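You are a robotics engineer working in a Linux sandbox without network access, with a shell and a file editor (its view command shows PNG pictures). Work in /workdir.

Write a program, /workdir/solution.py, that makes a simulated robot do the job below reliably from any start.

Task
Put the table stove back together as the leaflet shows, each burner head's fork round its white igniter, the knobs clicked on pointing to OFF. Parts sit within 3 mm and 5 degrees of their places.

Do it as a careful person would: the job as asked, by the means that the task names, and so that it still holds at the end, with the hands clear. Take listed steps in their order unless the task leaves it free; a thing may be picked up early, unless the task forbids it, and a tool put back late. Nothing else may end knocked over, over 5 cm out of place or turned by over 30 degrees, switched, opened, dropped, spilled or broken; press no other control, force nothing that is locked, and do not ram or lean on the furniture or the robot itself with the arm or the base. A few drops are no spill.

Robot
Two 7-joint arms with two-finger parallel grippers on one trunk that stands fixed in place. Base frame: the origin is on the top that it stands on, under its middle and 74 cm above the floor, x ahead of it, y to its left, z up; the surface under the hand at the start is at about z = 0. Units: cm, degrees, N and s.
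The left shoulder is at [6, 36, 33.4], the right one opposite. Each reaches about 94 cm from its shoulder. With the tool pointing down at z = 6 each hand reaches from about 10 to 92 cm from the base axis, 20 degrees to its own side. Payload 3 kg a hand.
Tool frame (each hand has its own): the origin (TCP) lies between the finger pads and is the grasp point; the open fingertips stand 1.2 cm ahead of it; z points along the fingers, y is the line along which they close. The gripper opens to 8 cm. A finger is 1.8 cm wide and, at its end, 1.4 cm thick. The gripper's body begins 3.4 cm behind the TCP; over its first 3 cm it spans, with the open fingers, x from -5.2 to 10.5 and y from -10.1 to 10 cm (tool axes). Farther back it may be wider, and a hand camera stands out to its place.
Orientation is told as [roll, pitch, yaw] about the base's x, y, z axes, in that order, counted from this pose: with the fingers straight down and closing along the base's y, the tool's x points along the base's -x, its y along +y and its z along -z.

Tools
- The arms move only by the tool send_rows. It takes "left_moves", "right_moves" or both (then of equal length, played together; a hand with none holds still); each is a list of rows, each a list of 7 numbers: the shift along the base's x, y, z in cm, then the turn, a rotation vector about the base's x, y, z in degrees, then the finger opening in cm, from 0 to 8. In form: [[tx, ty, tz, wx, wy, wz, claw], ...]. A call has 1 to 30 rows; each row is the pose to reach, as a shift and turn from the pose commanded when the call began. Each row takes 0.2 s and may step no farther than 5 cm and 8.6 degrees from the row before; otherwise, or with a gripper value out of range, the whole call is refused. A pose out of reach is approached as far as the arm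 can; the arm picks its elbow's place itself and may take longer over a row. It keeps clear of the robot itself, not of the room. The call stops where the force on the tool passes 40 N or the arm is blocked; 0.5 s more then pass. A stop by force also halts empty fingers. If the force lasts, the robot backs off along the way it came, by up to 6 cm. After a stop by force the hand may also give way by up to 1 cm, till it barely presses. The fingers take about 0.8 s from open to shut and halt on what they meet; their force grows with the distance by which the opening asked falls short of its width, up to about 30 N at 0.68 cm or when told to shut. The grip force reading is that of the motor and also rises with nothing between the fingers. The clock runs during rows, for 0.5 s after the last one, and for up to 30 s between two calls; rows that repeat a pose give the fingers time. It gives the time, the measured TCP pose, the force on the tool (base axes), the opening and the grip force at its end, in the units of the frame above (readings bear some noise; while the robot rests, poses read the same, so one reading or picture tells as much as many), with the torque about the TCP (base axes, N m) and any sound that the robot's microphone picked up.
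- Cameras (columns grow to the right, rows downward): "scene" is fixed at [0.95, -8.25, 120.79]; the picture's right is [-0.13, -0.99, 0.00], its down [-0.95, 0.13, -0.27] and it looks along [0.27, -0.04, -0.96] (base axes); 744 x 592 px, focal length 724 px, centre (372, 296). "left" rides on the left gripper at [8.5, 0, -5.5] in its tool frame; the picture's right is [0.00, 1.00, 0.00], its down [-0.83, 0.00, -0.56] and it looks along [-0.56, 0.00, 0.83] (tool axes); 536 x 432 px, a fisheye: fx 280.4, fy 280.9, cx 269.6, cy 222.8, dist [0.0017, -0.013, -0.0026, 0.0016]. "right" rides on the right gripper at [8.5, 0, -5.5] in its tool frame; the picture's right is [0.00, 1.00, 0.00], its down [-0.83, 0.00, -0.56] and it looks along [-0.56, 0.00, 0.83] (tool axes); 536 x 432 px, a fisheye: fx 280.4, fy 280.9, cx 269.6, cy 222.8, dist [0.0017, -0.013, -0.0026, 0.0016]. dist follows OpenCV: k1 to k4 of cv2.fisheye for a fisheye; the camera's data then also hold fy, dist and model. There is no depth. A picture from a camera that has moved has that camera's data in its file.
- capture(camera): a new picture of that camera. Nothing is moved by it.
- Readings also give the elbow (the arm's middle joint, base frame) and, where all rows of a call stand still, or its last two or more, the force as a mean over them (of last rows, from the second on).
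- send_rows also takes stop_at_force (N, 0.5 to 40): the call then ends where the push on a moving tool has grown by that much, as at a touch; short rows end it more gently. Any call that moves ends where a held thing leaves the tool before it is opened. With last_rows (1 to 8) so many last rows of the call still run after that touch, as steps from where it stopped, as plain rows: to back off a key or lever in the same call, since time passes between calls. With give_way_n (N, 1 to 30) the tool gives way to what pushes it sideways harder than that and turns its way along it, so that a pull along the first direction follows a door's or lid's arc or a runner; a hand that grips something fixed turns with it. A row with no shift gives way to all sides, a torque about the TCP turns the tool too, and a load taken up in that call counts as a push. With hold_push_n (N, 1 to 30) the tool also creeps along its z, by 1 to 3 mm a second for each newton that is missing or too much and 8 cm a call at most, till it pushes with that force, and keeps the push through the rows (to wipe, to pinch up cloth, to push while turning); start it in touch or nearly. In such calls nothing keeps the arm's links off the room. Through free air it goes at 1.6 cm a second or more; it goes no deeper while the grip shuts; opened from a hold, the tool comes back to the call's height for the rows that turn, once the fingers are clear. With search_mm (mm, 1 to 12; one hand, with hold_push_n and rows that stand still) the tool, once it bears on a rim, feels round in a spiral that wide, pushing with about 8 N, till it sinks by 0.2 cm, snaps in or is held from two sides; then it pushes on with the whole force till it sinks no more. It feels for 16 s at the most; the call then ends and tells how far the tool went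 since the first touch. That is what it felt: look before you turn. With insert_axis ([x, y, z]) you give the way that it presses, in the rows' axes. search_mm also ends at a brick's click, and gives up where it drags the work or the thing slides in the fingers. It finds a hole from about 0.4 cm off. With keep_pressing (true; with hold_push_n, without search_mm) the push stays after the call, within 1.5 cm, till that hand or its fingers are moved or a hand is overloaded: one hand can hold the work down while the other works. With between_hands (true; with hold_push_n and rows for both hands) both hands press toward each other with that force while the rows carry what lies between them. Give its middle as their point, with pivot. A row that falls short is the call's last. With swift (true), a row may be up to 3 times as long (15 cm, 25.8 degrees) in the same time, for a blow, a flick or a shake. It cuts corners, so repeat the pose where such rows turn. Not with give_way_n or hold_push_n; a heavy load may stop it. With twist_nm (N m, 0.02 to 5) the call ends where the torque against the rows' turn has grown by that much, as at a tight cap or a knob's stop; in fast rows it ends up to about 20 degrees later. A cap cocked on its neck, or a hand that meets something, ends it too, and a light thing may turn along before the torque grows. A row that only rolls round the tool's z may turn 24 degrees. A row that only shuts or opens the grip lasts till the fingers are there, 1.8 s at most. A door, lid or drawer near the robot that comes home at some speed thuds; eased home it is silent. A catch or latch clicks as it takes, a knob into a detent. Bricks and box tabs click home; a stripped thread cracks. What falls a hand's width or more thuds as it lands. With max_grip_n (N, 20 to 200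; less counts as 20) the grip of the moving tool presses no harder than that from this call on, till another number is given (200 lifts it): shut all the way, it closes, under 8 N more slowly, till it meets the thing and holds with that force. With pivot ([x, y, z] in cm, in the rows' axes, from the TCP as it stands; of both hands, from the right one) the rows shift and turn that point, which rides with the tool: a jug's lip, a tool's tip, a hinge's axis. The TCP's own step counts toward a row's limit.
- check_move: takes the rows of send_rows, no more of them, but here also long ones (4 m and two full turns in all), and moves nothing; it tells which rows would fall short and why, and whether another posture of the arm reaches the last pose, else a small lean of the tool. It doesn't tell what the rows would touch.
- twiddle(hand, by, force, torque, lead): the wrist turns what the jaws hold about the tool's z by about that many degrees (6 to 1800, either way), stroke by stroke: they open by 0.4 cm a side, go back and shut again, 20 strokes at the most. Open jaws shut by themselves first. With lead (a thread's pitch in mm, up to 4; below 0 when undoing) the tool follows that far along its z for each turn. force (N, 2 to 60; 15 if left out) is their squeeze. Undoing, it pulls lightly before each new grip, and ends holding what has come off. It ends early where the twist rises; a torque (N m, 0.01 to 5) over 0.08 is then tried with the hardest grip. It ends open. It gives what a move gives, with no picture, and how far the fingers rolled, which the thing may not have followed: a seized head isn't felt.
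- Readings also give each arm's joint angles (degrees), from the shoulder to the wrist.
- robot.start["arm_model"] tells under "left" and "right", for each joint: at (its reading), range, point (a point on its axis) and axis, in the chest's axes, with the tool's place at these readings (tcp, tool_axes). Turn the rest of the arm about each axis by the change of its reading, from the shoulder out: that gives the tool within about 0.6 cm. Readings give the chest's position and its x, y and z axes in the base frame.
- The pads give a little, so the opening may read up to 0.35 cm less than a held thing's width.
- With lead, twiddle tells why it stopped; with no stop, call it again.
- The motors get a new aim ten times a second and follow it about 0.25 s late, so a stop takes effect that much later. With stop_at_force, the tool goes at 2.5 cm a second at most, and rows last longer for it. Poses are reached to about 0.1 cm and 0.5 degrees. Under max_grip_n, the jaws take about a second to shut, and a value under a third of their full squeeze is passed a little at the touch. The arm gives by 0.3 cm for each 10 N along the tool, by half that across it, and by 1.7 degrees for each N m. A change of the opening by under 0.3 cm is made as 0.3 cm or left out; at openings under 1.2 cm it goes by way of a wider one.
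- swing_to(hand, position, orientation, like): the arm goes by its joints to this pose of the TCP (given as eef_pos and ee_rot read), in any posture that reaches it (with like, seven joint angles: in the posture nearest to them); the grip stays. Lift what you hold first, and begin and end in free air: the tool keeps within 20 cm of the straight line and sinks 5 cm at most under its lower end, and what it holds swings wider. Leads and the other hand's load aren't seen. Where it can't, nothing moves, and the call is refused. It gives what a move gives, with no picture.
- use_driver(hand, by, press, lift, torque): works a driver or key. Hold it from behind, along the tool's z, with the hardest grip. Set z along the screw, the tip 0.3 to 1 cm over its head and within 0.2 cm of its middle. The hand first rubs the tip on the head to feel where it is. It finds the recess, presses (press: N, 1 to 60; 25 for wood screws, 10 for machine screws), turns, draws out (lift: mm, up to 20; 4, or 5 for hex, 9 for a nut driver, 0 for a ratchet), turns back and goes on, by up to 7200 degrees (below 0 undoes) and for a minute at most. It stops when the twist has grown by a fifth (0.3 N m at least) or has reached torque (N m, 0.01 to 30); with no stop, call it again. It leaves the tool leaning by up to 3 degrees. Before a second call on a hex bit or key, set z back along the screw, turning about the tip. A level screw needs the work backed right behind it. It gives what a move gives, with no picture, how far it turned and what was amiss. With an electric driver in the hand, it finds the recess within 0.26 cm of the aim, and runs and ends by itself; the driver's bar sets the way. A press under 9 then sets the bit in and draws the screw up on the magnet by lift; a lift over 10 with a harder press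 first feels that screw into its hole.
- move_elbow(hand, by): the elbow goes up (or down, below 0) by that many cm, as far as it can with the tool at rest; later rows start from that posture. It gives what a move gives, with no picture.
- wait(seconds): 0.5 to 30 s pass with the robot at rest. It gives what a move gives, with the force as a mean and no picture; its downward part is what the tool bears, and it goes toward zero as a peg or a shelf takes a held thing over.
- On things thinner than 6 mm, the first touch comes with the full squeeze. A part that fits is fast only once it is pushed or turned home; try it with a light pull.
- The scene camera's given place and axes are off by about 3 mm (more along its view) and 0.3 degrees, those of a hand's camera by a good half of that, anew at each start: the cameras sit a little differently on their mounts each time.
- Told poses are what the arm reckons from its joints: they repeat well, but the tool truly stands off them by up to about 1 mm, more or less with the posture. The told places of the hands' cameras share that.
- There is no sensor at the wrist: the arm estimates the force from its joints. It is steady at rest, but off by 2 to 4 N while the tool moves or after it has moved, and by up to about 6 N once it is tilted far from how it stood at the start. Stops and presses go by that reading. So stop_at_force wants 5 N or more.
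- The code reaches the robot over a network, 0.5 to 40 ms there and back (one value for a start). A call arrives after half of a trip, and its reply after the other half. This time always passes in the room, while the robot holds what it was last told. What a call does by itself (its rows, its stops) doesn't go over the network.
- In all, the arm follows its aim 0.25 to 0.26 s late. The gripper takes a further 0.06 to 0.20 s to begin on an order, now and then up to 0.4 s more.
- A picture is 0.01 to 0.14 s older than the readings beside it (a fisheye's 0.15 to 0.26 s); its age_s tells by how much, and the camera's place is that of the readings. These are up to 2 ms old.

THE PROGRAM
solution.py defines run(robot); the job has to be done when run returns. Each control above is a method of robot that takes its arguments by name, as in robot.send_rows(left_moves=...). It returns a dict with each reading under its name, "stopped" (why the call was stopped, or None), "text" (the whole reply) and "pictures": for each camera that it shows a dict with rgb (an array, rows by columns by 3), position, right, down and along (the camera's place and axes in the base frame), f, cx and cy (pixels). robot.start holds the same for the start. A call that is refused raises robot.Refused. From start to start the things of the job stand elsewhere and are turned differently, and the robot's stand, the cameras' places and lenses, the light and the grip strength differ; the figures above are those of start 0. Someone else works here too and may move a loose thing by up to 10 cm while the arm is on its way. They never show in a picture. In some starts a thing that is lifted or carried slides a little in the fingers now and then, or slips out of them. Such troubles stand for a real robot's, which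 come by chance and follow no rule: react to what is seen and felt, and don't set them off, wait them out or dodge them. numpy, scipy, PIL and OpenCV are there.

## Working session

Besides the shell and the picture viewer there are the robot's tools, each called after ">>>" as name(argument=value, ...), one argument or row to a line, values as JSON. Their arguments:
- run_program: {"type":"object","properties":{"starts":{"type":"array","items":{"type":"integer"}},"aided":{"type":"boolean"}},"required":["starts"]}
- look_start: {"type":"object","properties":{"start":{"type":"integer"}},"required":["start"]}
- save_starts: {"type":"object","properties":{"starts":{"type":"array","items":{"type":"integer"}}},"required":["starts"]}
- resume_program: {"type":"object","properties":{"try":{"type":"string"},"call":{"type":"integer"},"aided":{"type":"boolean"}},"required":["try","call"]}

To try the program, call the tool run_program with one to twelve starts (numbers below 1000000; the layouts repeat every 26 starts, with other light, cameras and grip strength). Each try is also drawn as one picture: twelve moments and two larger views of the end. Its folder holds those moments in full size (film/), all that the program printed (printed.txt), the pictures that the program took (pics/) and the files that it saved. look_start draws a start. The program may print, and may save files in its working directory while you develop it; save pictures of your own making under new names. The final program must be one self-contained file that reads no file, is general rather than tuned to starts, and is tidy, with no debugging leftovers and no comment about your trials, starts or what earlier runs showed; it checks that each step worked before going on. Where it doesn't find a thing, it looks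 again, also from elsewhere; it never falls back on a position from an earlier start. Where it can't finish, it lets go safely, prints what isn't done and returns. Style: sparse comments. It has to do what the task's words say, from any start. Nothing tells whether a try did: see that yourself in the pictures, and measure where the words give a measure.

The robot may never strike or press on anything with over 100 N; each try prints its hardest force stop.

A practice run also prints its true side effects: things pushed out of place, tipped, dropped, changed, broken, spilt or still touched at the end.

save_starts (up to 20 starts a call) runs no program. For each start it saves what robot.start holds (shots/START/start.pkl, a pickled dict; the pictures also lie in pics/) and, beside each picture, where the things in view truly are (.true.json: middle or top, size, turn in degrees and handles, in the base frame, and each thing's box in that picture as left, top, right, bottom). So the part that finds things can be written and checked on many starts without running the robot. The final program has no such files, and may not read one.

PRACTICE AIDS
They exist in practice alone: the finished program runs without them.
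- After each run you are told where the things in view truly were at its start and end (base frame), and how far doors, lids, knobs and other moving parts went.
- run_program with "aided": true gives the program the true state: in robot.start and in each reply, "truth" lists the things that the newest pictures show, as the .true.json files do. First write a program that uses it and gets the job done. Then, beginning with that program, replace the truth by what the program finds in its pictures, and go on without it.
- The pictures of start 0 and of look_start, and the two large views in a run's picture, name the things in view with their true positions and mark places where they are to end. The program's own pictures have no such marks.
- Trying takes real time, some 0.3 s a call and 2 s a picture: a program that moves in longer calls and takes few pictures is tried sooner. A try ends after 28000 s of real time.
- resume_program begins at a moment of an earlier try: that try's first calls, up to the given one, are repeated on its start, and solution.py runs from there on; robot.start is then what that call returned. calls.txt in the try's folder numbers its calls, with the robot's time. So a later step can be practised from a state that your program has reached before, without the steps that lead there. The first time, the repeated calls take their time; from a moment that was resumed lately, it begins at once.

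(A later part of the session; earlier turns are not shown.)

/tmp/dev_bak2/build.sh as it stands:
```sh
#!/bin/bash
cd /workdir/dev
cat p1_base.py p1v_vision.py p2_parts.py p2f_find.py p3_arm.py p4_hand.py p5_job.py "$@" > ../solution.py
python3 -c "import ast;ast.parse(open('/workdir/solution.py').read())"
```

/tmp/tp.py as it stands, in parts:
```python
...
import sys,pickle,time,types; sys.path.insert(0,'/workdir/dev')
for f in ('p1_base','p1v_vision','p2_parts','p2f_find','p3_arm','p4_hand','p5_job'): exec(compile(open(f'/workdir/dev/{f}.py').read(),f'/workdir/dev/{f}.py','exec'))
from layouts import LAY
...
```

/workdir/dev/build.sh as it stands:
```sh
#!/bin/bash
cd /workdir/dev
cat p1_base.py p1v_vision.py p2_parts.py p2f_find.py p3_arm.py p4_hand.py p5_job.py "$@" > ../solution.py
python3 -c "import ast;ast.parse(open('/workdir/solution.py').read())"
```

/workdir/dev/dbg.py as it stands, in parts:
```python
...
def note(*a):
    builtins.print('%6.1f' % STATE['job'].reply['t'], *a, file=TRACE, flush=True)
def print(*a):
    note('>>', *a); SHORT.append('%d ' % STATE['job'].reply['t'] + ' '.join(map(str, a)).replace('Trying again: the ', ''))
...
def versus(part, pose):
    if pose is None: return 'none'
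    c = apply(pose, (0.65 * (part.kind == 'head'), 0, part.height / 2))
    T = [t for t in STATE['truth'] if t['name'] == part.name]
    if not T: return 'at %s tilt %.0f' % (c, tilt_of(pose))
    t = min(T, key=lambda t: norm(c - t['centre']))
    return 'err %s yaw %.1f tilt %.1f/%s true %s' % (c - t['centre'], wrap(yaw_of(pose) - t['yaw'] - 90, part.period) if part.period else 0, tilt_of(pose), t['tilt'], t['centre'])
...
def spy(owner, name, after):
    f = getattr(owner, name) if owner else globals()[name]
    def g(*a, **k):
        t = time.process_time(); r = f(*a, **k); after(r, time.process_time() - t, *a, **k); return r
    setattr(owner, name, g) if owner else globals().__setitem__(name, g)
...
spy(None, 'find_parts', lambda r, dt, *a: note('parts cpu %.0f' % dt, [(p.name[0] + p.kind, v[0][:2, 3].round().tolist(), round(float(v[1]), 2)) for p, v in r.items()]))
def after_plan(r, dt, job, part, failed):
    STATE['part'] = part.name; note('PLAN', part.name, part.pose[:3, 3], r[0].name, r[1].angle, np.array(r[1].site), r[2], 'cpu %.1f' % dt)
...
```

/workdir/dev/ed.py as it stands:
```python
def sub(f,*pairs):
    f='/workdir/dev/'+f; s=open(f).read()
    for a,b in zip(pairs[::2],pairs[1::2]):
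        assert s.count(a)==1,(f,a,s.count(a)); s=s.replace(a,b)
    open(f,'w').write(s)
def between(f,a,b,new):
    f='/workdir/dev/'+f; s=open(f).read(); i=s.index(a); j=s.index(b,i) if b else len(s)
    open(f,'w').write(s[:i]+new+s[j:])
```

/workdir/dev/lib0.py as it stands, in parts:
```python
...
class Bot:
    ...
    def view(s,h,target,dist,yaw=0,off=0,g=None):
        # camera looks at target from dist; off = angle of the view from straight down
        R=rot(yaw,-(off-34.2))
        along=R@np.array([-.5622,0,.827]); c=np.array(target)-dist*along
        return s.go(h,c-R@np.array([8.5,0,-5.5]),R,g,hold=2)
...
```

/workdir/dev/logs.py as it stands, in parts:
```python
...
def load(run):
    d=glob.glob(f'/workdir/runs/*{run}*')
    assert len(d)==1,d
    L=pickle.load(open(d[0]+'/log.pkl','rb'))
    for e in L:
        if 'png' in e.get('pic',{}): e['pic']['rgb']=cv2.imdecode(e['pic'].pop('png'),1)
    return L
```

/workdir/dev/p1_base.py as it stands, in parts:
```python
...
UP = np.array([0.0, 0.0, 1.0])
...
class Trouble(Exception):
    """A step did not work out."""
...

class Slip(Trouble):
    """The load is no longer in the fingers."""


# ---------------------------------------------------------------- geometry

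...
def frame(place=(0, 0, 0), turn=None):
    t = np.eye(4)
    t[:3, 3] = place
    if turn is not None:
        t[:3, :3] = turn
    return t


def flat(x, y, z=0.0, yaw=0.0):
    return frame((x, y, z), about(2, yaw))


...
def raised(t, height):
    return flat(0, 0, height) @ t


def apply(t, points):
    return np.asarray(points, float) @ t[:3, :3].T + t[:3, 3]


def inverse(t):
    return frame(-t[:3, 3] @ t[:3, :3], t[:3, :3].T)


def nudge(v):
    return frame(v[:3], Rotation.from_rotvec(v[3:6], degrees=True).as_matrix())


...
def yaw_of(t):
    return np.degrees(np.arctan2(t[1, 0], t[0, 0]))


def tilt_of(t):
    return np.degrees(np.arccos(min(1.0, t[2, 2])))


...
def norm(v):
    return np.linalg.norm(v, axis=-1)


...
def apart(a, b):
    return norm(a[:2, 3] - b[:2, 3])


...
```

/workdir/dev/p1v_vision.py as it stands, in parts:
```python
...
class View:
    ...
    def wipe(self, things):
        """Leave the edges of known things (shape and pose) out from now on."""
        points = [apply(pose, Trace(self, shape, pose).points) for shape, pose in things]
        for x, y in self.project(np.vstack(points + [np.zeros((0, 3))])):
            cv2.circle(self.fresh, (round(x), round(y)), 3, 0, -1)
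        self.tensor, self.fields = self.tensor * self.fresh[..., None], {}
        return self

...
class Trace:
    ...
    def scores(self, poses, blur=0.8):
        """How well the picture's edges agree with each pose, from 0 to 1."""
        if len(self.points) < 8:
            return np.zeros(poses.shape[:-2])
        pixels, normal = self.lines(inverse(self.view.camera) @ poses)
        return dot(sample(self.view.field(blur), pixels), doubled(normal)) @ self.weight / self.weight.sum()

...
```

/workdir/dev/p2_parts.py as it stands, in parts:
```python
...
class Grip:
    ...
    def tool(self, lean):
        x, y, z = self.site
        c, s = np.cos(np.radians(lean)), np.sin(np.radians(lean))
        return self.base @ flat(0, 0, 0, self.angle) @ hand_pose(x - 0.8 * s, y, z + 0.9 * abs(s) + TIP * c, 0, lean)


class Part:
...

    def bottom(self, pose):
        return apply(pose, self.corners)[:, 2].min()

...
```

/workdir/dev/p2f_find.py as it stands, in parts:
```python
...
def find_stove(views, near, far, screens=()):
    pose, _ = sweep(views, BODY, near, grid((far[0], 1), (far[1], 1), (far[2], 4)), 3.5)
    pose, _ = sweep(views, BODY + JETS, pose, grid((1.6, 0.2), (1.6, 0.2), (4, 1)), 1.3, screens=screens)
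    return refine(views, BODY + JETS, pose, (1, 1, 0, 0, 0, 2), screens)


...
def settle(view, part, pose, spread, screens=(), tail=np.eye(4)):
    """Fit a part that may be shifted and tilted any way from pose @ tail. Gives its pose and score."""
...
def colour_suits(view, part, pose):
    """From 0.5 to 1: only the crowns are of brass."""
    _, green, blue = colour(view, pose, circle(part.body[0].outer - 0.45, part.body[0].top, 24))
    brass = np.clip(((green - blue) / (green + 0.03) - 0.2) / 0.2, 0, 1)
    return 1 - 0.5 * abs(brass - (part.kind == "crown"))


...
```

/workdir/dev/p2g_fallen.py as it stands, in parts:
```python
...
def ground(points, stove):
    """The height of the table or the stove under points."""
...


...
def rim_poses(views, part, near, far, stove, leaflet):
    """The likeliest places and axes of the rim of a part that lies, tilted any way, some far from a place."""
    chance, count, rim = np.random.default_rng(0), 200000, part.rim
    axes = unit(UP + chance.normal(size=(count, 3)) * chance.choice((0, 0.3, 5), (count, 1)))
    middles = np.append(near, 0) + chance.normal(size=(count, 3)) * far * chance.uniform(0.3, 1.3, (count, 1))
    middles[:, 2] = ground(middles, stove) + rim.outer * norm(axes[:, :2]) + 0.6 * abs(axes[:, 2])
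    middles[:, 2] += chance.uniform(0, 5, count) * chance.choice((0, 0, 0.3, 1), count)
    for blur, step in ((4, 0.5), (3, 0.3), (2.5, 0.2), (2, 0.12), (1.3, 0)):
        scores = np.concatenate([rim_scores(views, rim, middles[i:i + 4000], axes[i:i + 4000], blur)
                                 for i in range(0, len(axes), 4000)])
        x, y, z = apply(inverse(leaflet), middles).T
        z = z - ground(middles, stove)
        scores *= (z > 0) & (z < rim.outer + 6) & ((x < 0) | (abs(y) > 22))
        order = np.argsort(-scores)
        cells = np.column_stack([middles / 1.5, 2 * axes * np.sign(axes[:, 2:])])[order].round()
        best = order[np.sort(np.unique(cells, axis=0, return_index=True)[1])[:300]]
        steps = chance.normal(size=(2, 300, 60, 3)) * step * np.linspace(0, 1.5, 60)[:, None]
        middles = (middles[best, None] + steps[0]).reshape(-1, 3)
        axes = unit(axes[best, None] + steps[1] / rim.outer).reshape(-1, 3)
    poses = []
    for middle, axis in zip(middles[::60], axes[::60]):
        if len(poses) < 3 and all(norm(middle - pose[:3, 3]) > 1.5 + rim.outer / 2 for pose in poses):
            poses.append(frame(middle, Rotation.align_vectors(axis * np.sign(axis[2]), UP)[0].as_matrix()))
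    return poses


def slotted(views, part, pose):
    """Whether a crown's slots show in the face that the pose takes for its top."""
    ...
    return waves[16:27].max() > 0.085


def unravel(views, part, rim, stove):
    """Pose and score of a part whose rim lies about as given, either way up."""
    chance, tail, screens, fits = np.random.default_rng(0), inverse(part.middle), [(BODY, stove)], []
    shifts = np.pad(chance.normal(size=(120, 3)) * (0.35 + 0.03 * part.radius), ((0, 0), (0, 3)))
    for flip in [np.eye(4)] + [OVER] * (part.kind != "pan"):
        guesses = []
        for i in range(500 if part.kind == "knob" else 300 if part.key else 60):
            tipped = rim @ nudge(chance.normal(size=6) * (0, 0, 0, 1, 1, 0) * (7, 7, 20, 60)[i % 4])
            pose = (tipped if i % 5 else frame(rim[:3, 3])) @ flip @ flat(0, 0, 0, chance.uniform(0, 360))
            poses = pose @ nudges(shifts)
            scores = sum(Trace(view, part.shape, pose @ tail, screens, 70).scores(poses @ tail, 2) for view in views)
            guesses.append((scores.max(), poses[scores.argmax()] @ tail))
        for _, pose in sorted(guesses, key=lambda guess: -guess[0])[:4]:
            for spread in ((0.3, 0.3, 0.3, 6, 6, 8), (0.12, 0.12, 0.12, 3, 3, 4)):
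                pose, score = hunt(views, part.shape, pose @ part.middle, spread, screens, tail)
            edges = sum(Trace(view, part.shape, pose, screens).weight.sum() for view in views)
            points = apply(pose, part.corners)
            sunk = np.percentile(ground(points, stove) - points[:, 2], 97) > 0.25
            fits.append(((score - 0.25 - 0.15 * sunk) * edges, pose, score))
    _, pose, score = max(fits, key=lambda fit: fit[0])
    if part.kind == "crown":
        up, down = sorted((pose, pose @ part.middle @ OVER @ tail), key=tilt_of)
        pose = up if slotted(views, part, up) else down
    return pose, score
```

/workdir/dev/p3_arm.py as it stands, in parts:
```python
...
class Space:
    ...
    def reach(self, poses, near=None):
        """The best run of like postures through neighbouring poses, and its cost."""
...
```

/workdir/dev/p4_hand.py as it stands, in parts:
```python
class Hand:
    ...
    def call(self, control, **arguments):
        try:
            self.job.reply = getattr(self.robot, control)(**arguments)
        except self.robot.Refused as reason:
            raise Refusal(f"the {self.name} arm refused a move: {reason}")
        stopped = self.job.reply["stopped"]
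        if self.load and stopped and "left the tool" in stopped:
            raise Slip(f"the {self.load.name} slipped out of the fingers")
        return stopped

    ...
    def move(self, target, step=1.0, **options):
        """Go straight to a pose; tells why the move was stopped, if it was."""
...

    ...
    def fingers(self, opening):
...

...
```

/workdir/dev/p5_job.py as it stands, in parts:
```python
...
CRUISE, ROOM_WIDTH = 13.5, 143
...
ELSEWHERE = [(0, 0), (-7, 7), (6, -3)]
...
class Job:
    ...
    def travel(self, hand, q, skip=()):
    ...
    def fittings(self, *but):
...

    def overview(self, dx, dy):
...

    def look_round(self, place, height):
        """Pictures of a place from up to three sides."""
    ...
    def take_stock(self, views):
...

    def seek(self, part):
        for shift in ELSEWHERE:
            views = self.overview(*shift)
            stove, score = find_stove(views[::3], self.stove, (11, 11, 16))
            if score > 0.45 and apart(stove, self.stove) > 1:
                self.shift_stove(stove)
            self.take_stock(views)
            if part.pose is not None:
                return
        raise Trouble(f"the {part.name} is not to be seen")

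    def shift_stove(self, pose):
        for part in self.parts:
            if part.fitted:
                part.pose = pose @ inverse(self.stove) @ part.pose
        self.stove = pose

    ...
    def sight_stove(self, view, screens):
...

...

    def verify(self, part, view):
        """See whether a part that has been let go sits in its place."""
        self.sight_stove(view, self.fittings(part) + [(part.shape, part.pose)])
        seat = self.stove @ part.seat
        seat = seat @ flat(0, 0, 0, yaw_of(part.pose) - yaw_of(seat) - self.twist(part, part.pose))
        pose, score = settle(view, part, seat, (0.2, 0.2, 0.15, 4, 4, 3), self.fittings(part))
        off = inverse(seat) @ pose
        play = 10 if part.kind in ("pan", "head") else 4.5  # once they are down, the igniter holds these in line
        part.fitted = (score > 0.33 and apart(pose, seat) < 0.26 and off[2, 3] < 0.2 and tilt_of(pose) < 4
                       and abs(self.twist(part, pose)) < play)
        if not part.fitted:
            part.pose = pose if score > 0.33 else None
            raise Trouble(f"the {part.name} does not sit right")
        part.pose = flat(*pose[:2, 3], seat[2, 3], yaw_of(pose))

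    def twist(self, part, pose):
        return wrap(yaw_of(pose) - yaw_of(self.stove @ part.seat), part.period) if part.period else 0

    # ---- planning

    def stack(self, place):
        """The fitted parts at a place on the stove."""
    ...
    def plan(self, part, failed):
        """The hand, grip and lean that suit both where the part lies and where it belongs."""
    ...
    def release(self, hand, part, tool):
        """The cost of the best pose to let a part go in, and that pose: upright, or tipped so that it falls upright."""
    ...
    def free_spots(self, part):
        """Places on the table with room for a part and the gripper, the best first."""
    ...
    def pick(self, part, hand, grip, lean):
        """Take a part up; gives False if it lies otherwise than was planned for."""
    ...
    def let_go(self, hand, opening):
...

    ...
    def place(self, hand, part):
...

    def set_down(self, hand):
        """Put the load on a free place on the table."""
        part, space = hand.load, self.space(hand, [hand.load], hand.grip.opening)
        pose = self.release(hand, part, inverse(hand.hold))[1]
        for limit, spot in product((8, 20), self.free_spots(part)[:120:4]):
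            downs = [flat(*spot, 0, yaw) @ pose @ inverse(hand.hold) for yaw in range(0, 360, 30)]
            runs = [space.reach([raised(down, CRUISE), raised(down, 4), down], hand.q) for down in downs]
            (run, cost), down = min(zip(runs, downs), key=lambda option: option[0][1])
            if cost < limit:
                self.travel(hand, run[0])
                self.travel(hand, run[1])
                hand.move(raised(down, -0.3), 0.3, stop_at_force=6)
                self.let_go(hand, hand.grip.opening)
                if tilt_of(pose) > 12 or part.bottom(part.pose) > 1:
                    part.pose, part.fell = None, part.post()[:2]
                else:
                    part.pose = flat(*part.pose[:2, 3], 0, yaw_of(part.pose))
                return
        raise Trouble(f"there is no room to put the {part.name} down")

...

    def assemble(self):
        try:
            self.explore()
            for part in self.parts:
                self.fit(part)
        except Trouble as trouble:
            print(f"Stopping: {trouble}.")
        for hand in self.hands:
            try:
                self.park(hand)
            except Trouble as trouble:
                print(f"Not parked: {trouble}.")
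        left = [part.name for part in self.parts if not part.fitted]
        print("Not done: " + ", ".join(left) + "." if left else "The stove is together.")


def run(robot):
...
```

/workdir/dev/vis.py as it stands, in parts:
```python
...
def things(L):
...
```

```bash
cd /workdir/dev && python3 - <<'EOF'
from ed import *
sub('p2g_fallen.py','(7, 7, 20, 60)','(7, 25, 60, 90)','''key=lambda guess: -guess[0])[:4]:''','''key=lambda guess: -guess[0])[:len(guesses) // 80 + 3]:''',
'''    for middle, axis in zip(middles[::60], axes[::60]):
        if len(poses) < 3 and all(norm(middle - pose[:3, 3]) > 1.5 + rim.outer / 2 for pose in poses):
            poses.append(frame(middle, Rotation.align_vectors(axis * np.sign(axis[2]), UP)[0].as_matrix()))
    return poses
''','''    for middle, axis, score in zip(middles[::60], axes[::60], scores[best]):
        if score > max(0.3, 0.7 * scores.max()) and all(norm(middle - p[:3, 3]) > 1.5 + rim.outer / 2 for p in poses):
            poses.append(frame(middle, Rotation.align_vectors(axis * np.sign(axis[2]), UP)[0].as_matrix()))
    return poses[:3]
''',
'''        pose = up if slotted(views, part, up) else down
    return pose, score
''','''        pose = up if slotted(views, part, up) else down
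    if tilt_of(pose) < 3:
        (x, y, z), floor = pose[:3, 3], ground(pose[None, :3, 3], stove)[0]
        pose = flat(x, y, floor if abs(z - floor) < 0.25 else z, yaw_of(pose))
    return pose, score * colour_suits(views[0], part, pose)
''')
sub('p1_base.py','''

class Slip(Trouble):
    """The load is no longer in the fingers."""
''','')
sub('p4_hand.py','''        if self.load and stopped and "left the tool" in stopped:
            raise Slip(f"the {self.load.name} slipped out of the fingers")
''','''        if self.load and ("left the tool" in (stopped or "") or self.gap < self.grip.width / 2 - 0.2):
            part, self.load = self.load, None
            part.lose(self.pose @ self.hold)
            raise Trouble(f"the {part.name} slipped out of the fingers")
''')
sub('p2_parts.py','''    def bottom(self, pose):''','''    def lose(self, pose):
        self.pose, self.fell = None, (pose @ self.middle)[:2, 3]

    def bottom(self, pose):''')
between('p5_job.py','    def seek(self','    def shift_stove','''    def rummage(self, part, views, near, far):
        """Look for a part that may lie any way, first in the given views and then from close by."""
        known = [(p.shape, p.pose) for p in self.parts if p.pose is not None]
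        rims = rim_poses([view.wipe(known) for view in views], part, near, far, self.stove, self.leaflet)
        seat, best = self.stove @ part.seat @ part.middle, 0.38
        for rim in rims + [seat] * int(norm(seat[:2, 3] - near) < 4):
            close = [view.wipe(known) for view in self.look_round(rim[:2, 3], rim[2, 3] + part.radius + 6.5)]
            pose, score = unravel(close, part, rim, self.stove)
            if score > best:
                part.pose, best = pose, score
            if best > 0.58:
                return

    def seek(self, part):
        """Look for a part where it fell, then all over the table; tells whether it is found."""
        if part.fell is not None:
            self.rummage(part, self.look_round(part.fell, 22), part.fell, 9)
        for i, shift in enumerate(ELSEWHERE):
            if part.pose is None:
                views = self.overview(*shift)
                stove, score = find_stove(views[::3], self.stove, (11, 11, 16))
                if score > 0.45 and apart(stove, self.stove) > 1:
                    self.shift_stove(stove)
                self.take_stock(views)
            if part.fell is not None and part.pose is not None and i == 0 and False:
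                pass
            if part.pose is None and (i or part.fell is not None):
                self.rummage(part, views, self.stove[:2, 3] - (8, 0) if part.fell is None else part.fell, 20)
        return part.pose is not None

''')
sub('p5_job.py','''            if part.fell is not None and part.pose is not None and i == 0 and False:
                pass
''','')
between('p5_job.py','    def verify(self','    def twist','''    def verify(self, part, view):
        """See whether a part that has been let go sits in its place."""
        self.sight_stove(view, self.fittings(part) + [(part.shape, part.pose)])
        seat = self.stove @ part.seat
        seat = seat @ flat(0, 0, 0, yaw_of(part.pose) - yaw_of(seat) - self.twist(part, part.pose))
        part.pose, score = settle(view, part, seat, (0.2, 0.2, 0.15, 4, 4, 3), self.fittings(part))
        if score < 0.33:
            part.lose(seat)
        if part.pose is None or not self.accept(part):
            raise Trouble(f"the {part.name} does not sit right")

    def accept(self, part):
        """Count a part as fitted if it sits in its place."""
        seat, pose = self.stove @ part.seat, part.pose
        play = 10 if part.kind in ("pan", "head") else 4.5  # once they are down, the igniter holds these in line
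        if (apart(pose, seat) < 0.26 and pose[2, 3] - seat[2, 3] < 0.2 and tilt_of(pose) < 4
                and abs(self.twist(part, pose)) < play):
            part.pose, part.fitted = flat(*pose[:2, 3], seat[2, 3], yaw_of(pose)), True
        return part.fitted

''')
between('p5_job.py','    def set_down(self','    def assemble','''    def set_down(self, hand, spots):
        """Put the load on one of the spots or, if none is in reach, straight down."""
        part, space = hand.load, self.space(hand, [hand.load], hand.grip.opening)
        pose = self.release(hand, part, inverse(hand.hold))[1]
        for limit, spot in product((8, 20), spots):
            downs = [flat(*spot, 0, yaw) @ pose @ inverse(hand.hold) for yaw in range(0, 360, 30)]
            runs = [space.reach([raised(down, CRUISE), raised(down, 4), down], hand.q) for down in downs]
            (run, cost), down = min(zip(runs, downs), key=lambda option: option[0][1])
            if cost < limit:
                self.travel(hand, run[0])
                self.travel(hand, run[1])
                break
        else:
            down = raised(hand.pose, -part.bottom(hand.pose @ hand.hold))
        hand.move(raised(down, -0.3), 0.3, stop_at_force=6)
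        self.let_go(hand, hand.grip.opening)
        pose = part.pose
        part.lose(pose)
        if tilt_of(pose) < 12 and part.bottom(pose) < 1:
            part.pose = flat(*pose[:2, 3], 0, yaw_of(pose))

    def recover(self):
        """Get both hands empty and clear of the things."""
        for hand in self.hands:
            for spots in (slice(0, 120, 4), slice(30, 200, 6), slice(0)):
                try:
                    if hand.pose[2, 3] < CRUISE + 1:
                        hand.move(raised(hand.pose, CRUISE + 1.5 - hand.pose[2, 3]))
                    if hand.load:
                        self.set_down(hand, self.free_spots(hand.load)[spots])
                    break
                except Trouble as trouble:
                    print(f"Trying again: {trouble}.")

    def fit(self, part):
        failed = []
        for _ in range(12):
            try:
                if part.pose is None and not self.seek(part):
                    break
                if part.kind != "knob" and self.accept(part):
                    return
                hand, grip, lean = self.plan(part, failed)
                failed.append((hand, part.pose @ grip.tool(lean)))
                if self.pick(part, hand, grip, lean):
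                    return self.place(hand, part)
                failed.pop()
            except Trouble as trouble:
                print(f"Trying again: {trouble}.")
                self.recover()
        raise Trouble(f"the {part.name} " + ("is not to be seen" if part.pose is None else "could not be fitted"))

''')
s=open('build.sh').read().replace('p2f_find.py','p2f_find.py p2g_fallen.py'); open('build.sh','w').write(s)
EOF
sed -i "s/'p2f_find','p3_arm'/'p2f_find','p2g_fallen','p3_arm'/" /tmp/tp.py; sed -n '/    def rummage/,/    def shift_stove/p' p5_job.py
```

```text
    def rummage(self, part, views, near, far):
        """Look for a part that may lie any way, first in the given views and then from close by."""
        known = [(p.shape, p.pose) for p in self.parts if p.pose is not None]
        rims = rim_poses([view.wipe(known) for view in views], part, near, far, self.stove, self.leaflet)
        seat, best = self.stove @ part.seat @ part.middle, 0.38
        for rim in rims + [seat] * int(norm(seat[:2, 3] - near) < 4):
            close = [view.wipe(known) for view in self.look_round(rim[:2, 3], rim[2, 3] + part.radius + 6.5)]
            pose, score = unravel(close, part, rim, self.stove)
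            if score > best:
                part.pose, best = pose, score
            if best > 0.58:
                return

    def seek(self, part):
        """Look for a part where it fell, then all over the table; tells whether it is found."""
        if part.fell is not None:
            self.rummage(part, self.look_round(part.fell, 22), part.fell, 9)
        for i, shift in enumerate(ELSEWHERE):
            if part.pose is None:
                views = self.overview(*shift)
                stove, score = find_stove(views[::3], self.stove, (11, 11, 16))
                if score > 0.45 and apart(stove, self.stove) > 1:
                    self.shift_stove(stove)
                self.take_stock(views)
            if part.pose is None and (i or part.fell is not None):
                self.rummage(part, views, self.stove[:2, 3] - (8, 0) if part.fell is None else part.fell, 20)
        return part.pose is not None

    def shift_stove(self, pose):
```

```bash
cd /workdir/dev && python3 - <<'EOF'
from ed import *
between('p5_job.py','    def rummage(self','    def shift_stove','''    def known(self, but):
        return [(p.shape, p.pose) for p in self.parts if p.pose is not None and p is not but]

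    def examine(self, part, rims):
        """See from close by whether a part lies with its rim about in one of these poses, and which way up."""
        best = 0.38
        for rim in rims:
            views = self.look_round(rim[:2, 3], rim[2, 3] + part.radius + 6.5)
            pose, score = unravel([view.wipe(self.known(part)) for view in views], part, rim, self.stove)
            if score > best:
                part.pose, best = pose, score
            if best > 0.58:
                return

    def rummage(self, part, views, near, far):
        """Look for a part that may lie any way."""
        rims = rim_poses([view.wipe(self.known(part)) for view in views], part, near, far, self.stove, self.leaflet)
        seat = self.stove @ part.seat @ part.middle
        self.examine(part, rims + [seat] * int(norm(seat[:2, 3] - near) < 4))

    def seek(self, part):
        """Look for a part where it fell, then all over the table; tells whether it is found."""
        if part.fell is not None:
            self.rummage(part, self.look_round(part.fell, 22), part.fell, 9)
        for shift in ELSEWHERE:
            if part.pose is not None:
                break
            views = self.overview(*shift)
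            stove, score = find_stove(views[::3], self.stove, (11, 11, 16))
            if score > 0.45 and apart(stove, self.stove) > 1:
                self.shift_stove(stove)
            self.take_stock(views)
            if part.pose is None:
                self.rummage(part, views, self.stove[:2, 3] - (8, 0) if part.fell is None else part.fell, 20)
            elif part.fell is not None:
                self.examine(part, [part.pose @ part.middle])
        return part.pose is not None

''')
sub('p5_job.py','and pose[2, 3] - seat[2, 3] < 0.2 and','and -0.4 < pose[2, 3] - seat[2, 3] < 0.2 and')
sub('dbg.py','def after_plan','''spy(None, 'unravel', lambda r, dt, V, part, rim, *a: note('  #%d' % V[0].index, 'unravel', part.name, rim[:3, 3], len(V), '%.2f' % r[1], versus(part, r[0]), 'cpu %.0f' % dt))
spy(None, 'rim_poses', lambda r, dt, V, part, near, *a: note('  #%d' % V[0].index, 'rims', near, [p[:3, 3] for p in r]))
def after_plan''')
EOF
cat > inj2.py <<'EOF'

# ======== fault injection: drop parts on purpose and let the program recover
import types
RNG, DROPS, _place = [], set(), Job.place
def place(job, hand, part):
    if not RNG: RNG.append(np.random.default_rng(int(abs(job.robot.start['pictures']['scene']['position'][0]) * 1e4)))
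    rng = RNG[0]
    if part in DROPS or rng.random() > 0.45:
        DROPS.add(part); return _place(job, hand, part)
    DROPS.add(part); small = part.rim.outer < 3.5
    mode = rng.choice(['stove', 'stove', 'edge', 'edge', 'part', 'seat', 'tumble', 'here'] if small else ['stove', 'seat', 'part', 'here'])
    for _ in range(60):
        z, yaw = CRUISE, rng.uniform(0, 360)
        if mode == 'stove': at = apply(job.stove, (rng.uniform(-9 + part.radius / 2, 7), rng.uniform(-15, 15), 0))[:2]
        elif mode == 'edge': at = apply(job.stove, [(-11 + rng.uniform(-2, 1), rng.uniform(-17, 17), 0), (rng.uniform(-9, 7), rng.choice([-1, 1]) * (19 + rng.uniform(-1, 2)), 0)][rng.integers(2)])[:2]
        elif mode == 'part':
            o = rng.choice([p for p in job.parts if p.pose is not None and p is not part]); at = o.pose[:2, 3] + rng.normal(size=2) * 0.5 * max(o.radius, part.radius)
        elif mode == 'seat': at = (job.stove @ part.seat)[:2, 3] + rng.normal(size=2) * 0.5; z = part.seat[2, 3] + 4
        elif mode == 'here': break
        else: at = job.free_spots(part)[rng.integers(20)]
        pose = flat(*at, z, yaw) @ nudge(np.append((0, 0, 0), inverse(hand.hold)[:3, 1] * (rng.uniform(-80, 80) if mode == 'tumble' else 0)))
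        run, cost = job.space(hand).reach([pose @ inverse(hand.hold)], hand.q)
        if cost < 6: job.travel(hand, run[0]); break
    hand.load = None; hand.fingers(min(8, hand.grip.width + 1.5)); part.lose(hand.pose @ hand.hold)
    raise Trouble(f'DROP {mode} {part.name}')
Job.place = place
EOF
./build.sh dbg.py inj2.py
```

```text
(no output)
```

>>> run_program(
  starts=[78,80,82,84,86,88],
  aided=true,
)

```text
start 78: the program ran to its end; ended at 678 s after 311 calls; force stops 0; side effects: none; picture: runs/020_start78/film.png
truly, at the start (base frame, cm): table stove middle [42.4, -6.1, 4.0], turned -92.0 degrees; large drip pan middle [12.2, 17.1, 0.7], turned -132.0 degrees; large burner head middle [38.6, 41.6, 0.9], turned -65.0 degrees; large flame crown middle [45.0, -39.8, 0.6], turned -4.0 degrees; large burner cap middle [52.0, 36.7, 0.7], turned 11.0 degrees; large pan support middle [52.7, 23.4, 2.6], turned -174.0 degrees; small drip pan middle [28.1, -51.1, 0.7], turned 109.0 degrees; small burner head middle [57.1, -61.2, 0.9], turned 167.0 degrees; small flame crown middle [22.6, -20.2, 0.6], turned 88.0 degrees; small burner cap middle [49.0, -29.8, 0.7], turned 84.0 degrees; small pan support middle [63.3, -38.6, 2.6], turned -4.0 degrees; coffee pot ring middle [23.0, -29.6, 0.6], turned -96.0 degrees; gas knob middle [12.2, -12.2, 1.4], turned 127.0 degrees; gas knob middle [37.0, -36.2, 1.4], turned 57.0 degrees; leaflet middle [67.2, -7.9, 13.3], turned -91.0 degrees
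truly, at the end (base frame, cm): table stove middle [42.4, -6.1, 4.0], turned -92.0 degrees; large drip pan middle [44.1, 3.5, 6.7], turned -92.0 degrees; large burner head middle [44.7, 3.5, 7.2], turned -92.0 degrees; large flame crown middle [45.0, -39.8, 0.6], turned -4.0 degrees; large burner cap middle [52.0, 36.7, 0.7], turned 11.0 degrees; large pan support middle [52.7, 23.4, 2.6], turned -174.0 degrees; small drip pan middle [43.3, -16.5, 6.7], turned -92.0 degrees; small burner head middle [42.7, -17.6, 8.1], turned -162.0 degrees; small flame crown middle [22.6, -20.2, 0.6], turned 88.0 degrees; small burner cap middle [49.0, -29.8, 0.7], turned 84.0 degrees; small pan support middle [63.3, -38.6, 2.6], turned -4.0 degrees; coffee pot ring middle [23.0, -29.6, 0.6], turned -96.0 degrees; gas knob middle [12.2, -12.2, 1.4], turned 127.0 degrees; gas knob middle [37.0, -36.2, 1.4], turned 57.0 degrees
95 large drip pan is no longer where it was. | 163 Trying again: DROP here large drip pan. | 275 large drip pan slipped out of the fingers. | 401 Trying again: DROP stove small drip pan. | 570 Trying again: DROP seat small burner head. | 642 Trying again: there is no way to grip the small burner head. | 642 Trying again: there is no way to grip the small burner head. | 642 Trying again: there is no way to grip the small burner head. | 642 Trying again: there is no way to grip the small burner head. | 642 Trying again: there is no way to grip the small burner head. | 642 Trying again: there is no way to grip the small burner head. | 642 Trying again: there is no way to grip the small burner head. | 642 Trying again: there is no way to grip the small burner head. | 642 Trying again: there is no way to grip the small burner head. | 642 Trying again: there is no way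 to grip the small burner

start 80: the program ran to its end; ended at 1210 s after 676 calls; force stops 0; side effects: none; picture: runs/020_start80/film.png
truly, at the start (base frame, cm): table stove middle [41.8, 2.0, 4.0], turned -90.0 degrees; large drip pan middle [21.6, 34.4, 0.7], turned -126.0 degrees; large burner head middle [37.1, 54.4, 0.9], turned 49.0 degrees; large flame crown middle [14.6, -16.7, 0.6], turned -91.0 degrees; large burner cap middle [52.7, 48.5, 0.7], turned 17.0 degrees; large pan support middle [41.3, 33.0, 2.6], turned -89.0 degrees; small drip pan middle [31.9, -33.4, 0.7], turned -13.0 degrees; small burner head middle [43.6, -21.6, 0.9], turned 78.0 degrees; small flame crown middle [16.2, 12.8, 0.6], turned 117.0 degrees; small burner cap middle [57.9, -43.0, 0.7], turned 137.0 degrees; small pan support middle [61.0, -30.0, 2.6], turned 2.0 degrees; coffee pot ring middle [24.4, -7.4, 0.6], turned 87.0 degrees; gas knob middle [23.0, 10.4, 1.4], turned 58.0 degrees; gas knob middle [29.7, -22.6, 1.4], turned -57.0 degrees; leaflet middle [66.1, 6.0, 13.3], turned -88.0 degrees
truly, at the end (base frame, cm): table stove middle [41.7, 2.0, 4.0], turned -90.0 degrees; large drip pan middle [43.0, 11.7, 6.7], turned -89.0 degrees; large burner head middle [43.7, 11.7, 7.2], turned -90.0 degrees; large flame crown middle [43.0, 11.8, 8.2], turned -31.0 degrees; large burner cap middle [43.0, 11.8, 8.9], turned -28.0 degrees; large pan support middle [43.0, 11.6, 8.6], turned 180.0 degrees; small drip pan middle [43.0, -8.3, 6.7], turned -90.0 degrees; small burner head middle [43.7, -8.3, 7.2], turned -90.0 degrees; small flame crown middle [43.0, -8.3, 8.2], turned 120.0 degrees; small burner cap middle [43.0, -8.3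, 8.9], turned -178.0 degrees; small pan support middle [43.0, -8.2, 8.6], turned 0.0 degrees; coffee pot ring middle [42.9, -8.3, 11.1], turned 103.0 degrees; gas knob middle [33.0, 5.6, 7.5], turned -88.0 degrees; gas knob middle [33.0, -1.6, 7.5], turned -91.0 degrees
99 large drip pan hangs askew. | 139 large drip pan slipped out of the fingers. | 258 Trying again: DROP here small drip pan. | 435 small burner head has to be taken another way. | 569 Trying again: DROP tumble small flame crown. | 794 small pan support slipped out of the fingers. | 895 Trying again: DROP stove small pan support. | 1064 Trying again: DROP edge gas knob. | 1210 The stove is together.

start 82: the program ran to its end; ended at 819 s after 388 calls; force stops 0; side effects: none; picture: runs/020_start82/film.png
truly, at the start (base frame, cm): table stove middle [43.3, -0.3, 4.0], turned -88.0 degrees; large drip pan middle [21.2, 32.9, 0.7], turned -170.0 degrees; large burner head middle [47.2, 49.8, 0.9], turned 83.0 degrees; large flame crown middle [17.8, -18.6, 0.6], turned 62.0 degrees; large burner cap middle [58.6, 44.9, 0.7], turned -115.0 degrees; large pan support middle [46.2, 31.3, 2.6], turned 175.0 degrees; small drip pan middle [34.1, -31.7, 0.7], turned 6.0 degrees; small burner head middle [33.4, -43.9, 0.9], turned -4.0 degrees; small burner cap middle [50.8, -49.0, 0.7], turned -62.0 degrees; small pan support middle [49.6, -33.9, 2.6], turned -12.0 degrees; coffee pot ring middle [19.1, 7.2, 0.6], turned -29.0 degrees; gas knob middle [15.6, -7.4, 1.4], turned -17.0 degrees; gas knob middle [26.1, -15.5, 1.4], turned -59.0 degrees; leaflet middle [67.6, 0.1, 13.3], turned -90.0 degrees
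truly, at the end (base frame, cm): table stove middle [43.3, -0.3, 4.0], turned -88.0 degrees; large drip pan middle [44.3, 9.4, 6.7], turned -88.0 degrees; large burner head middle [45.0, 9.4, 7.2], turned -88.0 degrees; large flame crown middle [34.3, -34.1, 0.6], turned -78.0 degrees; large burner cap middle [58.6, 44.9, 0.7], turned -115.0 degrees; large pan support middle [46.2, 31.3, 2.6], turned 175.0 degrees; small drip pan middle [44.9, -10.7, 6.7], turned -90.0 degrees; small burner head middle [45.5, -10.6, 7.2], turned -87.0 degrees; small flame crown middle [17.1, 18.8, 0.6], turned 174.0 degrees; small burner cap middle [50.8, -49.0, 0.7], turned -62.0 degrees; small pan support middle [49.6, -33.9, 2.6], turned -12.0 degrees; coffee pot ring middle [19.1, 7.2, 0.6], turned -29.0 degrees; gas knob middle [15.6, -7.4, 1.4], turned -17.0 degrees; gas knob middle [26.1, -15.5, 1.4], turned -59.0 degrees
103 large drip pan hangs askew. | 135 Trying again: DROP here large drip pan. | 345 Trying again: DROP stove small burner head. | 527 fingers did not get down to the small burner head. | 542 fingers did not get down to the small burner head. | 555 fingers did not get down to the small burner head. | 570 fingers did not get down to the small burner head. | 606 fingers did not get down to the small burner head. | 681 Trying again: DROP edge large flame crown. | 768 large flame crown has to be taken another way. | 784 Trying again: there is no free way for the left arm. | 784 Trying again: there is no free way for the left arm. | 784 Trying again: there is no free way for the left arm. | 784 Trying again: there is no free way for the left arm. | 784 Trying again: there is no free way for the left arm. | 784 Trying again: there is no free way for the left arm. | 784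 Trying again: there is no

start 84: the program ran to its end; ended at 177 s after 77 calls; force stops 0; side effects: none; picture: runs/020_start84/film.png
truly, at the start (base frame, cm): table stove middle [41.9, 2.7, 4.0], turned -93.0 degrees; large drip pan middle [29.0, 32.5, 0.7], turned -160.0 degrees; large burner head middle [31.6, 50.7, 0.9], turned -58.0 degrees; large flame crown middle [14.4, -8.3, 0.6], turned 76.0 degrees; large burner cap middle [49.7, 46.7, 0.7], turned -91.0 degrees; large pan support middle [46.9, 32.5, 2.6], turned -90.0 degrees; small drip pan middle [10.0, -19.5, 0.7], turned -176.0 degrees; small burner head middle [36.7, -44.5, 0.9], turned 126.0 degrees; small flame crown middle [22.5, 16.6, 0.6], turned 51.0 degrees; small burner cap middle [40.6, -27.9, 0.7], turned 31.0 degrees; small pan support middle [60.9, -28.7, 2.6], turned -97.0 degrees; coffee pot ring middle [12.5, 2.7, 0.6], turned -27.0 degrees; gas knob middle [25.0, -1.8, 1.4], turned 73.0 degrees; gas knob middle [25.5, -20.7, 1.4], turned -79.0 degrees; leaflet middle [66.1, 1.9, 13.3], turned -90.0 degrees
truly, at the end (base frame, cm): table stove middle [41.9, 2.7, 4.0], turned -93.0 degrees; large drip pan middle [37.3, 14.6, 7.7], turned 2.0 degrees; large burner head middle [31.6, 50.7, 0.9], turned -58.0 degrees; large flame crown middle [14.4, -8.3, 0.6], turned 76.0 degrees; large burner cap middle [49.7, 46.7, 0.7], turned -91.0 degrees; large pan support middle [46.9, 32.5, 2.6], turned -90.0 degrees; small drip pan middle [10.0, -19.5, 0.7], turned -176.0 degrees; small burner head middle [36.7, -44.5, 0.9], turned 126.0 degrees; small flame crown middle [22.5, 16.6, 0.6], turned 51.0 degrees; small burner cap middle [40.6, -27.9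, 0.7], turned 31.0 degrees; small pan support middle [60.9, -28.7, 2.6], turned -97.0 degrees; coffee pot ring middle [12.5, 2.7, 0.6], turned -27.0 degrees; gas knob middle [25.0, -1.8, 1.4], turned 73.0 degrees; gas knob middle [25.5, -20.7, 1.4], turned -79.0 degrees
103 Trying again: DROP stove large drip pan. | 142 Trying again: there is no way to grip the large drip pan. | 142 Trying again: there is no way to grip the large drip pan. | 142 Trying again: there is no way to grip the large drip pan. | 142 Trying again: there is no way to grip the large drip pan. | 142 Trying again: there is no way to grip the large drip pan. | 142 Trying again: there is no way to grip the large drip pan. | 142 Trying again: there is no way to grip the large drip pan. | 142 Trying again: there is no way to grip the large drip pan. | 142 Trying again: there is no way to grip the large drip pan. | 142 Trying again: there is no way to grip the large drip pan. | 142 Trying again: there is no way to grip the large drip pan. | 142 Stopping: the large drip pan could not be fitted. | 176 Not done: large drip pan, small drip pan, large burner head, small burner head, large fla

start 86: the program ran to its end; ended at 1525 s after 769 calls; force stops 0; side effects: none; picture: runs/020_start86/film.png
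truly, at the start (base frame, cm): table stove middle [43.7, -9.3, 4.0], turned -90.0 degrees; large drip pan middle [9.8, 21.0, 0.7], turned 14.0 degrees; large burner head middle [28.6, 44.2, 0.9], turned 91.0 degrees; large flame crown middle [25.3, -6.0, 0.6], turned -29.0 degrees; large burner cap middle [55.1, 40.9, 0.7], turned -23.0 degrees; large pan support middle [43.3, 21.3, 2.6], turned -67.0 degrees; small drip pan middle [22.7, -39.6, 0.7], turned -69.0 degrees; small burner head middle [37.4, -38.4, 0.9], turned -19.0 degrees; small flame crown middle [8.8, -11.3, 0.6], turned -58.0 degrees; small burner cap middle [48.7, -51.6, 0.7], turned -166.0 degrees; small pan support middle [48.6, -40.9, 2.6], turned 1.0 degrees; coffee pot ring middle [23.2, 7.4, 0.6], turned 102.0 degrees; gas knob middle [17.4, -4.4, 1.4], turned 76.0 degrees; gas knob middle [11.1, -18.3, 1.4], turned 133.0 degrees; leaflet middle [67.4, -8.0, 13.3], turned -90.0 degrees
truly, at the end (base frame, cm): table stove middle [43.7, -9.3, 4.0], turned -90.0 degrees; large drip pan middle [44.8, 0.5, 6.7], turned -89.0 degrees; large burner head middle [45.5, 0.5, 7.2], turned -88.0 degrees; large flame crown middle [44.9, 0.4, 8.2], turned -12.0 degrees; large burner cap middle [44.9, 0.4, 8.9], turned -164.0 degrees; large pan support middle [45.0, 0.4, 8.6], turned 180.0 degrees; small drip pan middle [45.0, -19.7, 6.7], turned -89.0 degrees; small burner head middle [45.7, -19.6, 7.2], turned -90.0 degrees; small flame crown middle [45.0, -19.6, 8.2], turned 81.0 degrees; small burner cap middle [45.0, -19.5, 8.9], turned -151.0 degrees; small pan support middle [44.9, -19.5, 8.6], turned 0.0 degrees; coffee pot ring middle [45.0, -19.5, 11.1], turned 73.0 degrees; gas knob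 middle [35.0, -12.9, 7.5], turned -89.0 degrees; gas knob middle [34.9, -5.7, 7.5], turned -89.0 degrees
162 Trying again: DROP here small drip pan. | 299 Trying again: DROP part large burner head. | refused | refused | 466 Trying again: DROP stove small burner head. | 731 Trying again: DROP edge small flame crown. | 901 Trying again: DROP stove large burner cap. | 1060 Trying again: DROP part large pan support. | 1189 Trying again: DROP part small pan support. | 1363 Trying again: DROP here gas knob. | 1524 The stove is together.

start 88: the program ran to its end; ended at 184 s after 76 calls; force stops 0; side effects: none; picture: runs/020_start88/film.png
truly, at the start (base frame, cm): table stove middle [43.3, -18.8, 4.0], turned -87.0 degrees; large drip pan middle [26.8, 16.2, 0.7], turned 168.0 degrees; large burner head middle [36.1, 30.8, 0.9], turned 127.0 degrees; large flame crown middle [23.8, -12.4, 0.6], turned -67.0 degrees; large burner cap middle [39.5, 18.7, 0.7], turned -173.0 degrees; large pan support middle [53.9, 15.4, 2.6], turned -104.0 degrees; small drip pan middle [18.2, -57.8, 0.7], turned -178.0 degrees; small burner head middle [29.5, -66.3, 0.9], turned 162.0 degrees; small flame crown middle [14.3, -11.2, 0.6], turned 22.0 degrees; small burner cap middle [24.1, -44.3, 0.7], turned -80.0 degrees; small pan support middle [45.2, -49.8, 2.6], turned -84.0 degrees; coffee pot ring middle [22.5, -27.9, 0.6], turned 85.0 degrees; gas knob middle [20.1, -3.2, 1.4], turned 157.0 degrees; gas knob middle [30.5, -52.2, 1.4], turned 174.0 degrees; leaflet middle [67.4, -18.0, 13.3], turned -90.0 degrees
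truly, at the end (base frame, cm): table stove middle [43.3, -18.8, 4.0], turned -87.0 degrees; large drip pan middle [33.0, -54.1, 2.4], turned 49.0 degrees; large burner head middle [36.1, 30.8, 0.9], turned 127.0 degrees; large flame crown middle [23.8, -12.4, 0.6], turned -67.0 degrees; large burner cap middle [39.5, 18.7, 0.7], turned -173.0 degrees; large pan support middle [53.9, 15.4, 2.6], turned -104.0 degrees; small drip pan middle [18.2, -57.8, 0.7], turned -178.0 degrees; small burner head middle [29.5, -66.3, 0.9], turned 162.0 degrees; small flame crown middle [14.3, -11.2, 0.6], turned 22.0 degrees; small burner cap middle [24.1, -44.3, 0.7], turned -80.0 degrees; small pan support middle [45.4, -49.8, 2.6], turned -83.0 degrees; coffee pot ring middle [22.5, -27.9, 0.6], turned 85.0 degrees; gas knob middle [20.1, -3.2, 1.4], turned 157.0 degrees; gas knob middle [29.1, -51.8, 1.4], turned 153.0 degrees
106 Trying again: DROP part large drip pan. | 150 Trying again: there is no way to grip the large drip pan. | 150 Trying again: there is no way to grip the large drip pan. | 150 Trying again: there is no way to grip the large drip pan. | 150 Trying again: there is no way to grip the large drip pan. | 150 Trying again: there is no way to grip the large drip pan. | 150 Trying again: there is no way to grip the large drip pan. | 150 Trying again: there is no way to grip the large drip pan. | 150 Trying again: there is no way to grip the large drip pan. | 150 Trying again: there is no way to grip the large drip pan. | 150 Trying again: there is no way to grip the large drip pan. | 150 Trying again: there is no way to grip the large drip pan. | 150 Stopping: the large drip pan could not be fitted. | 183 Not done: large drip pan, small drip pan, large burner head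, small burner head, large flam
```

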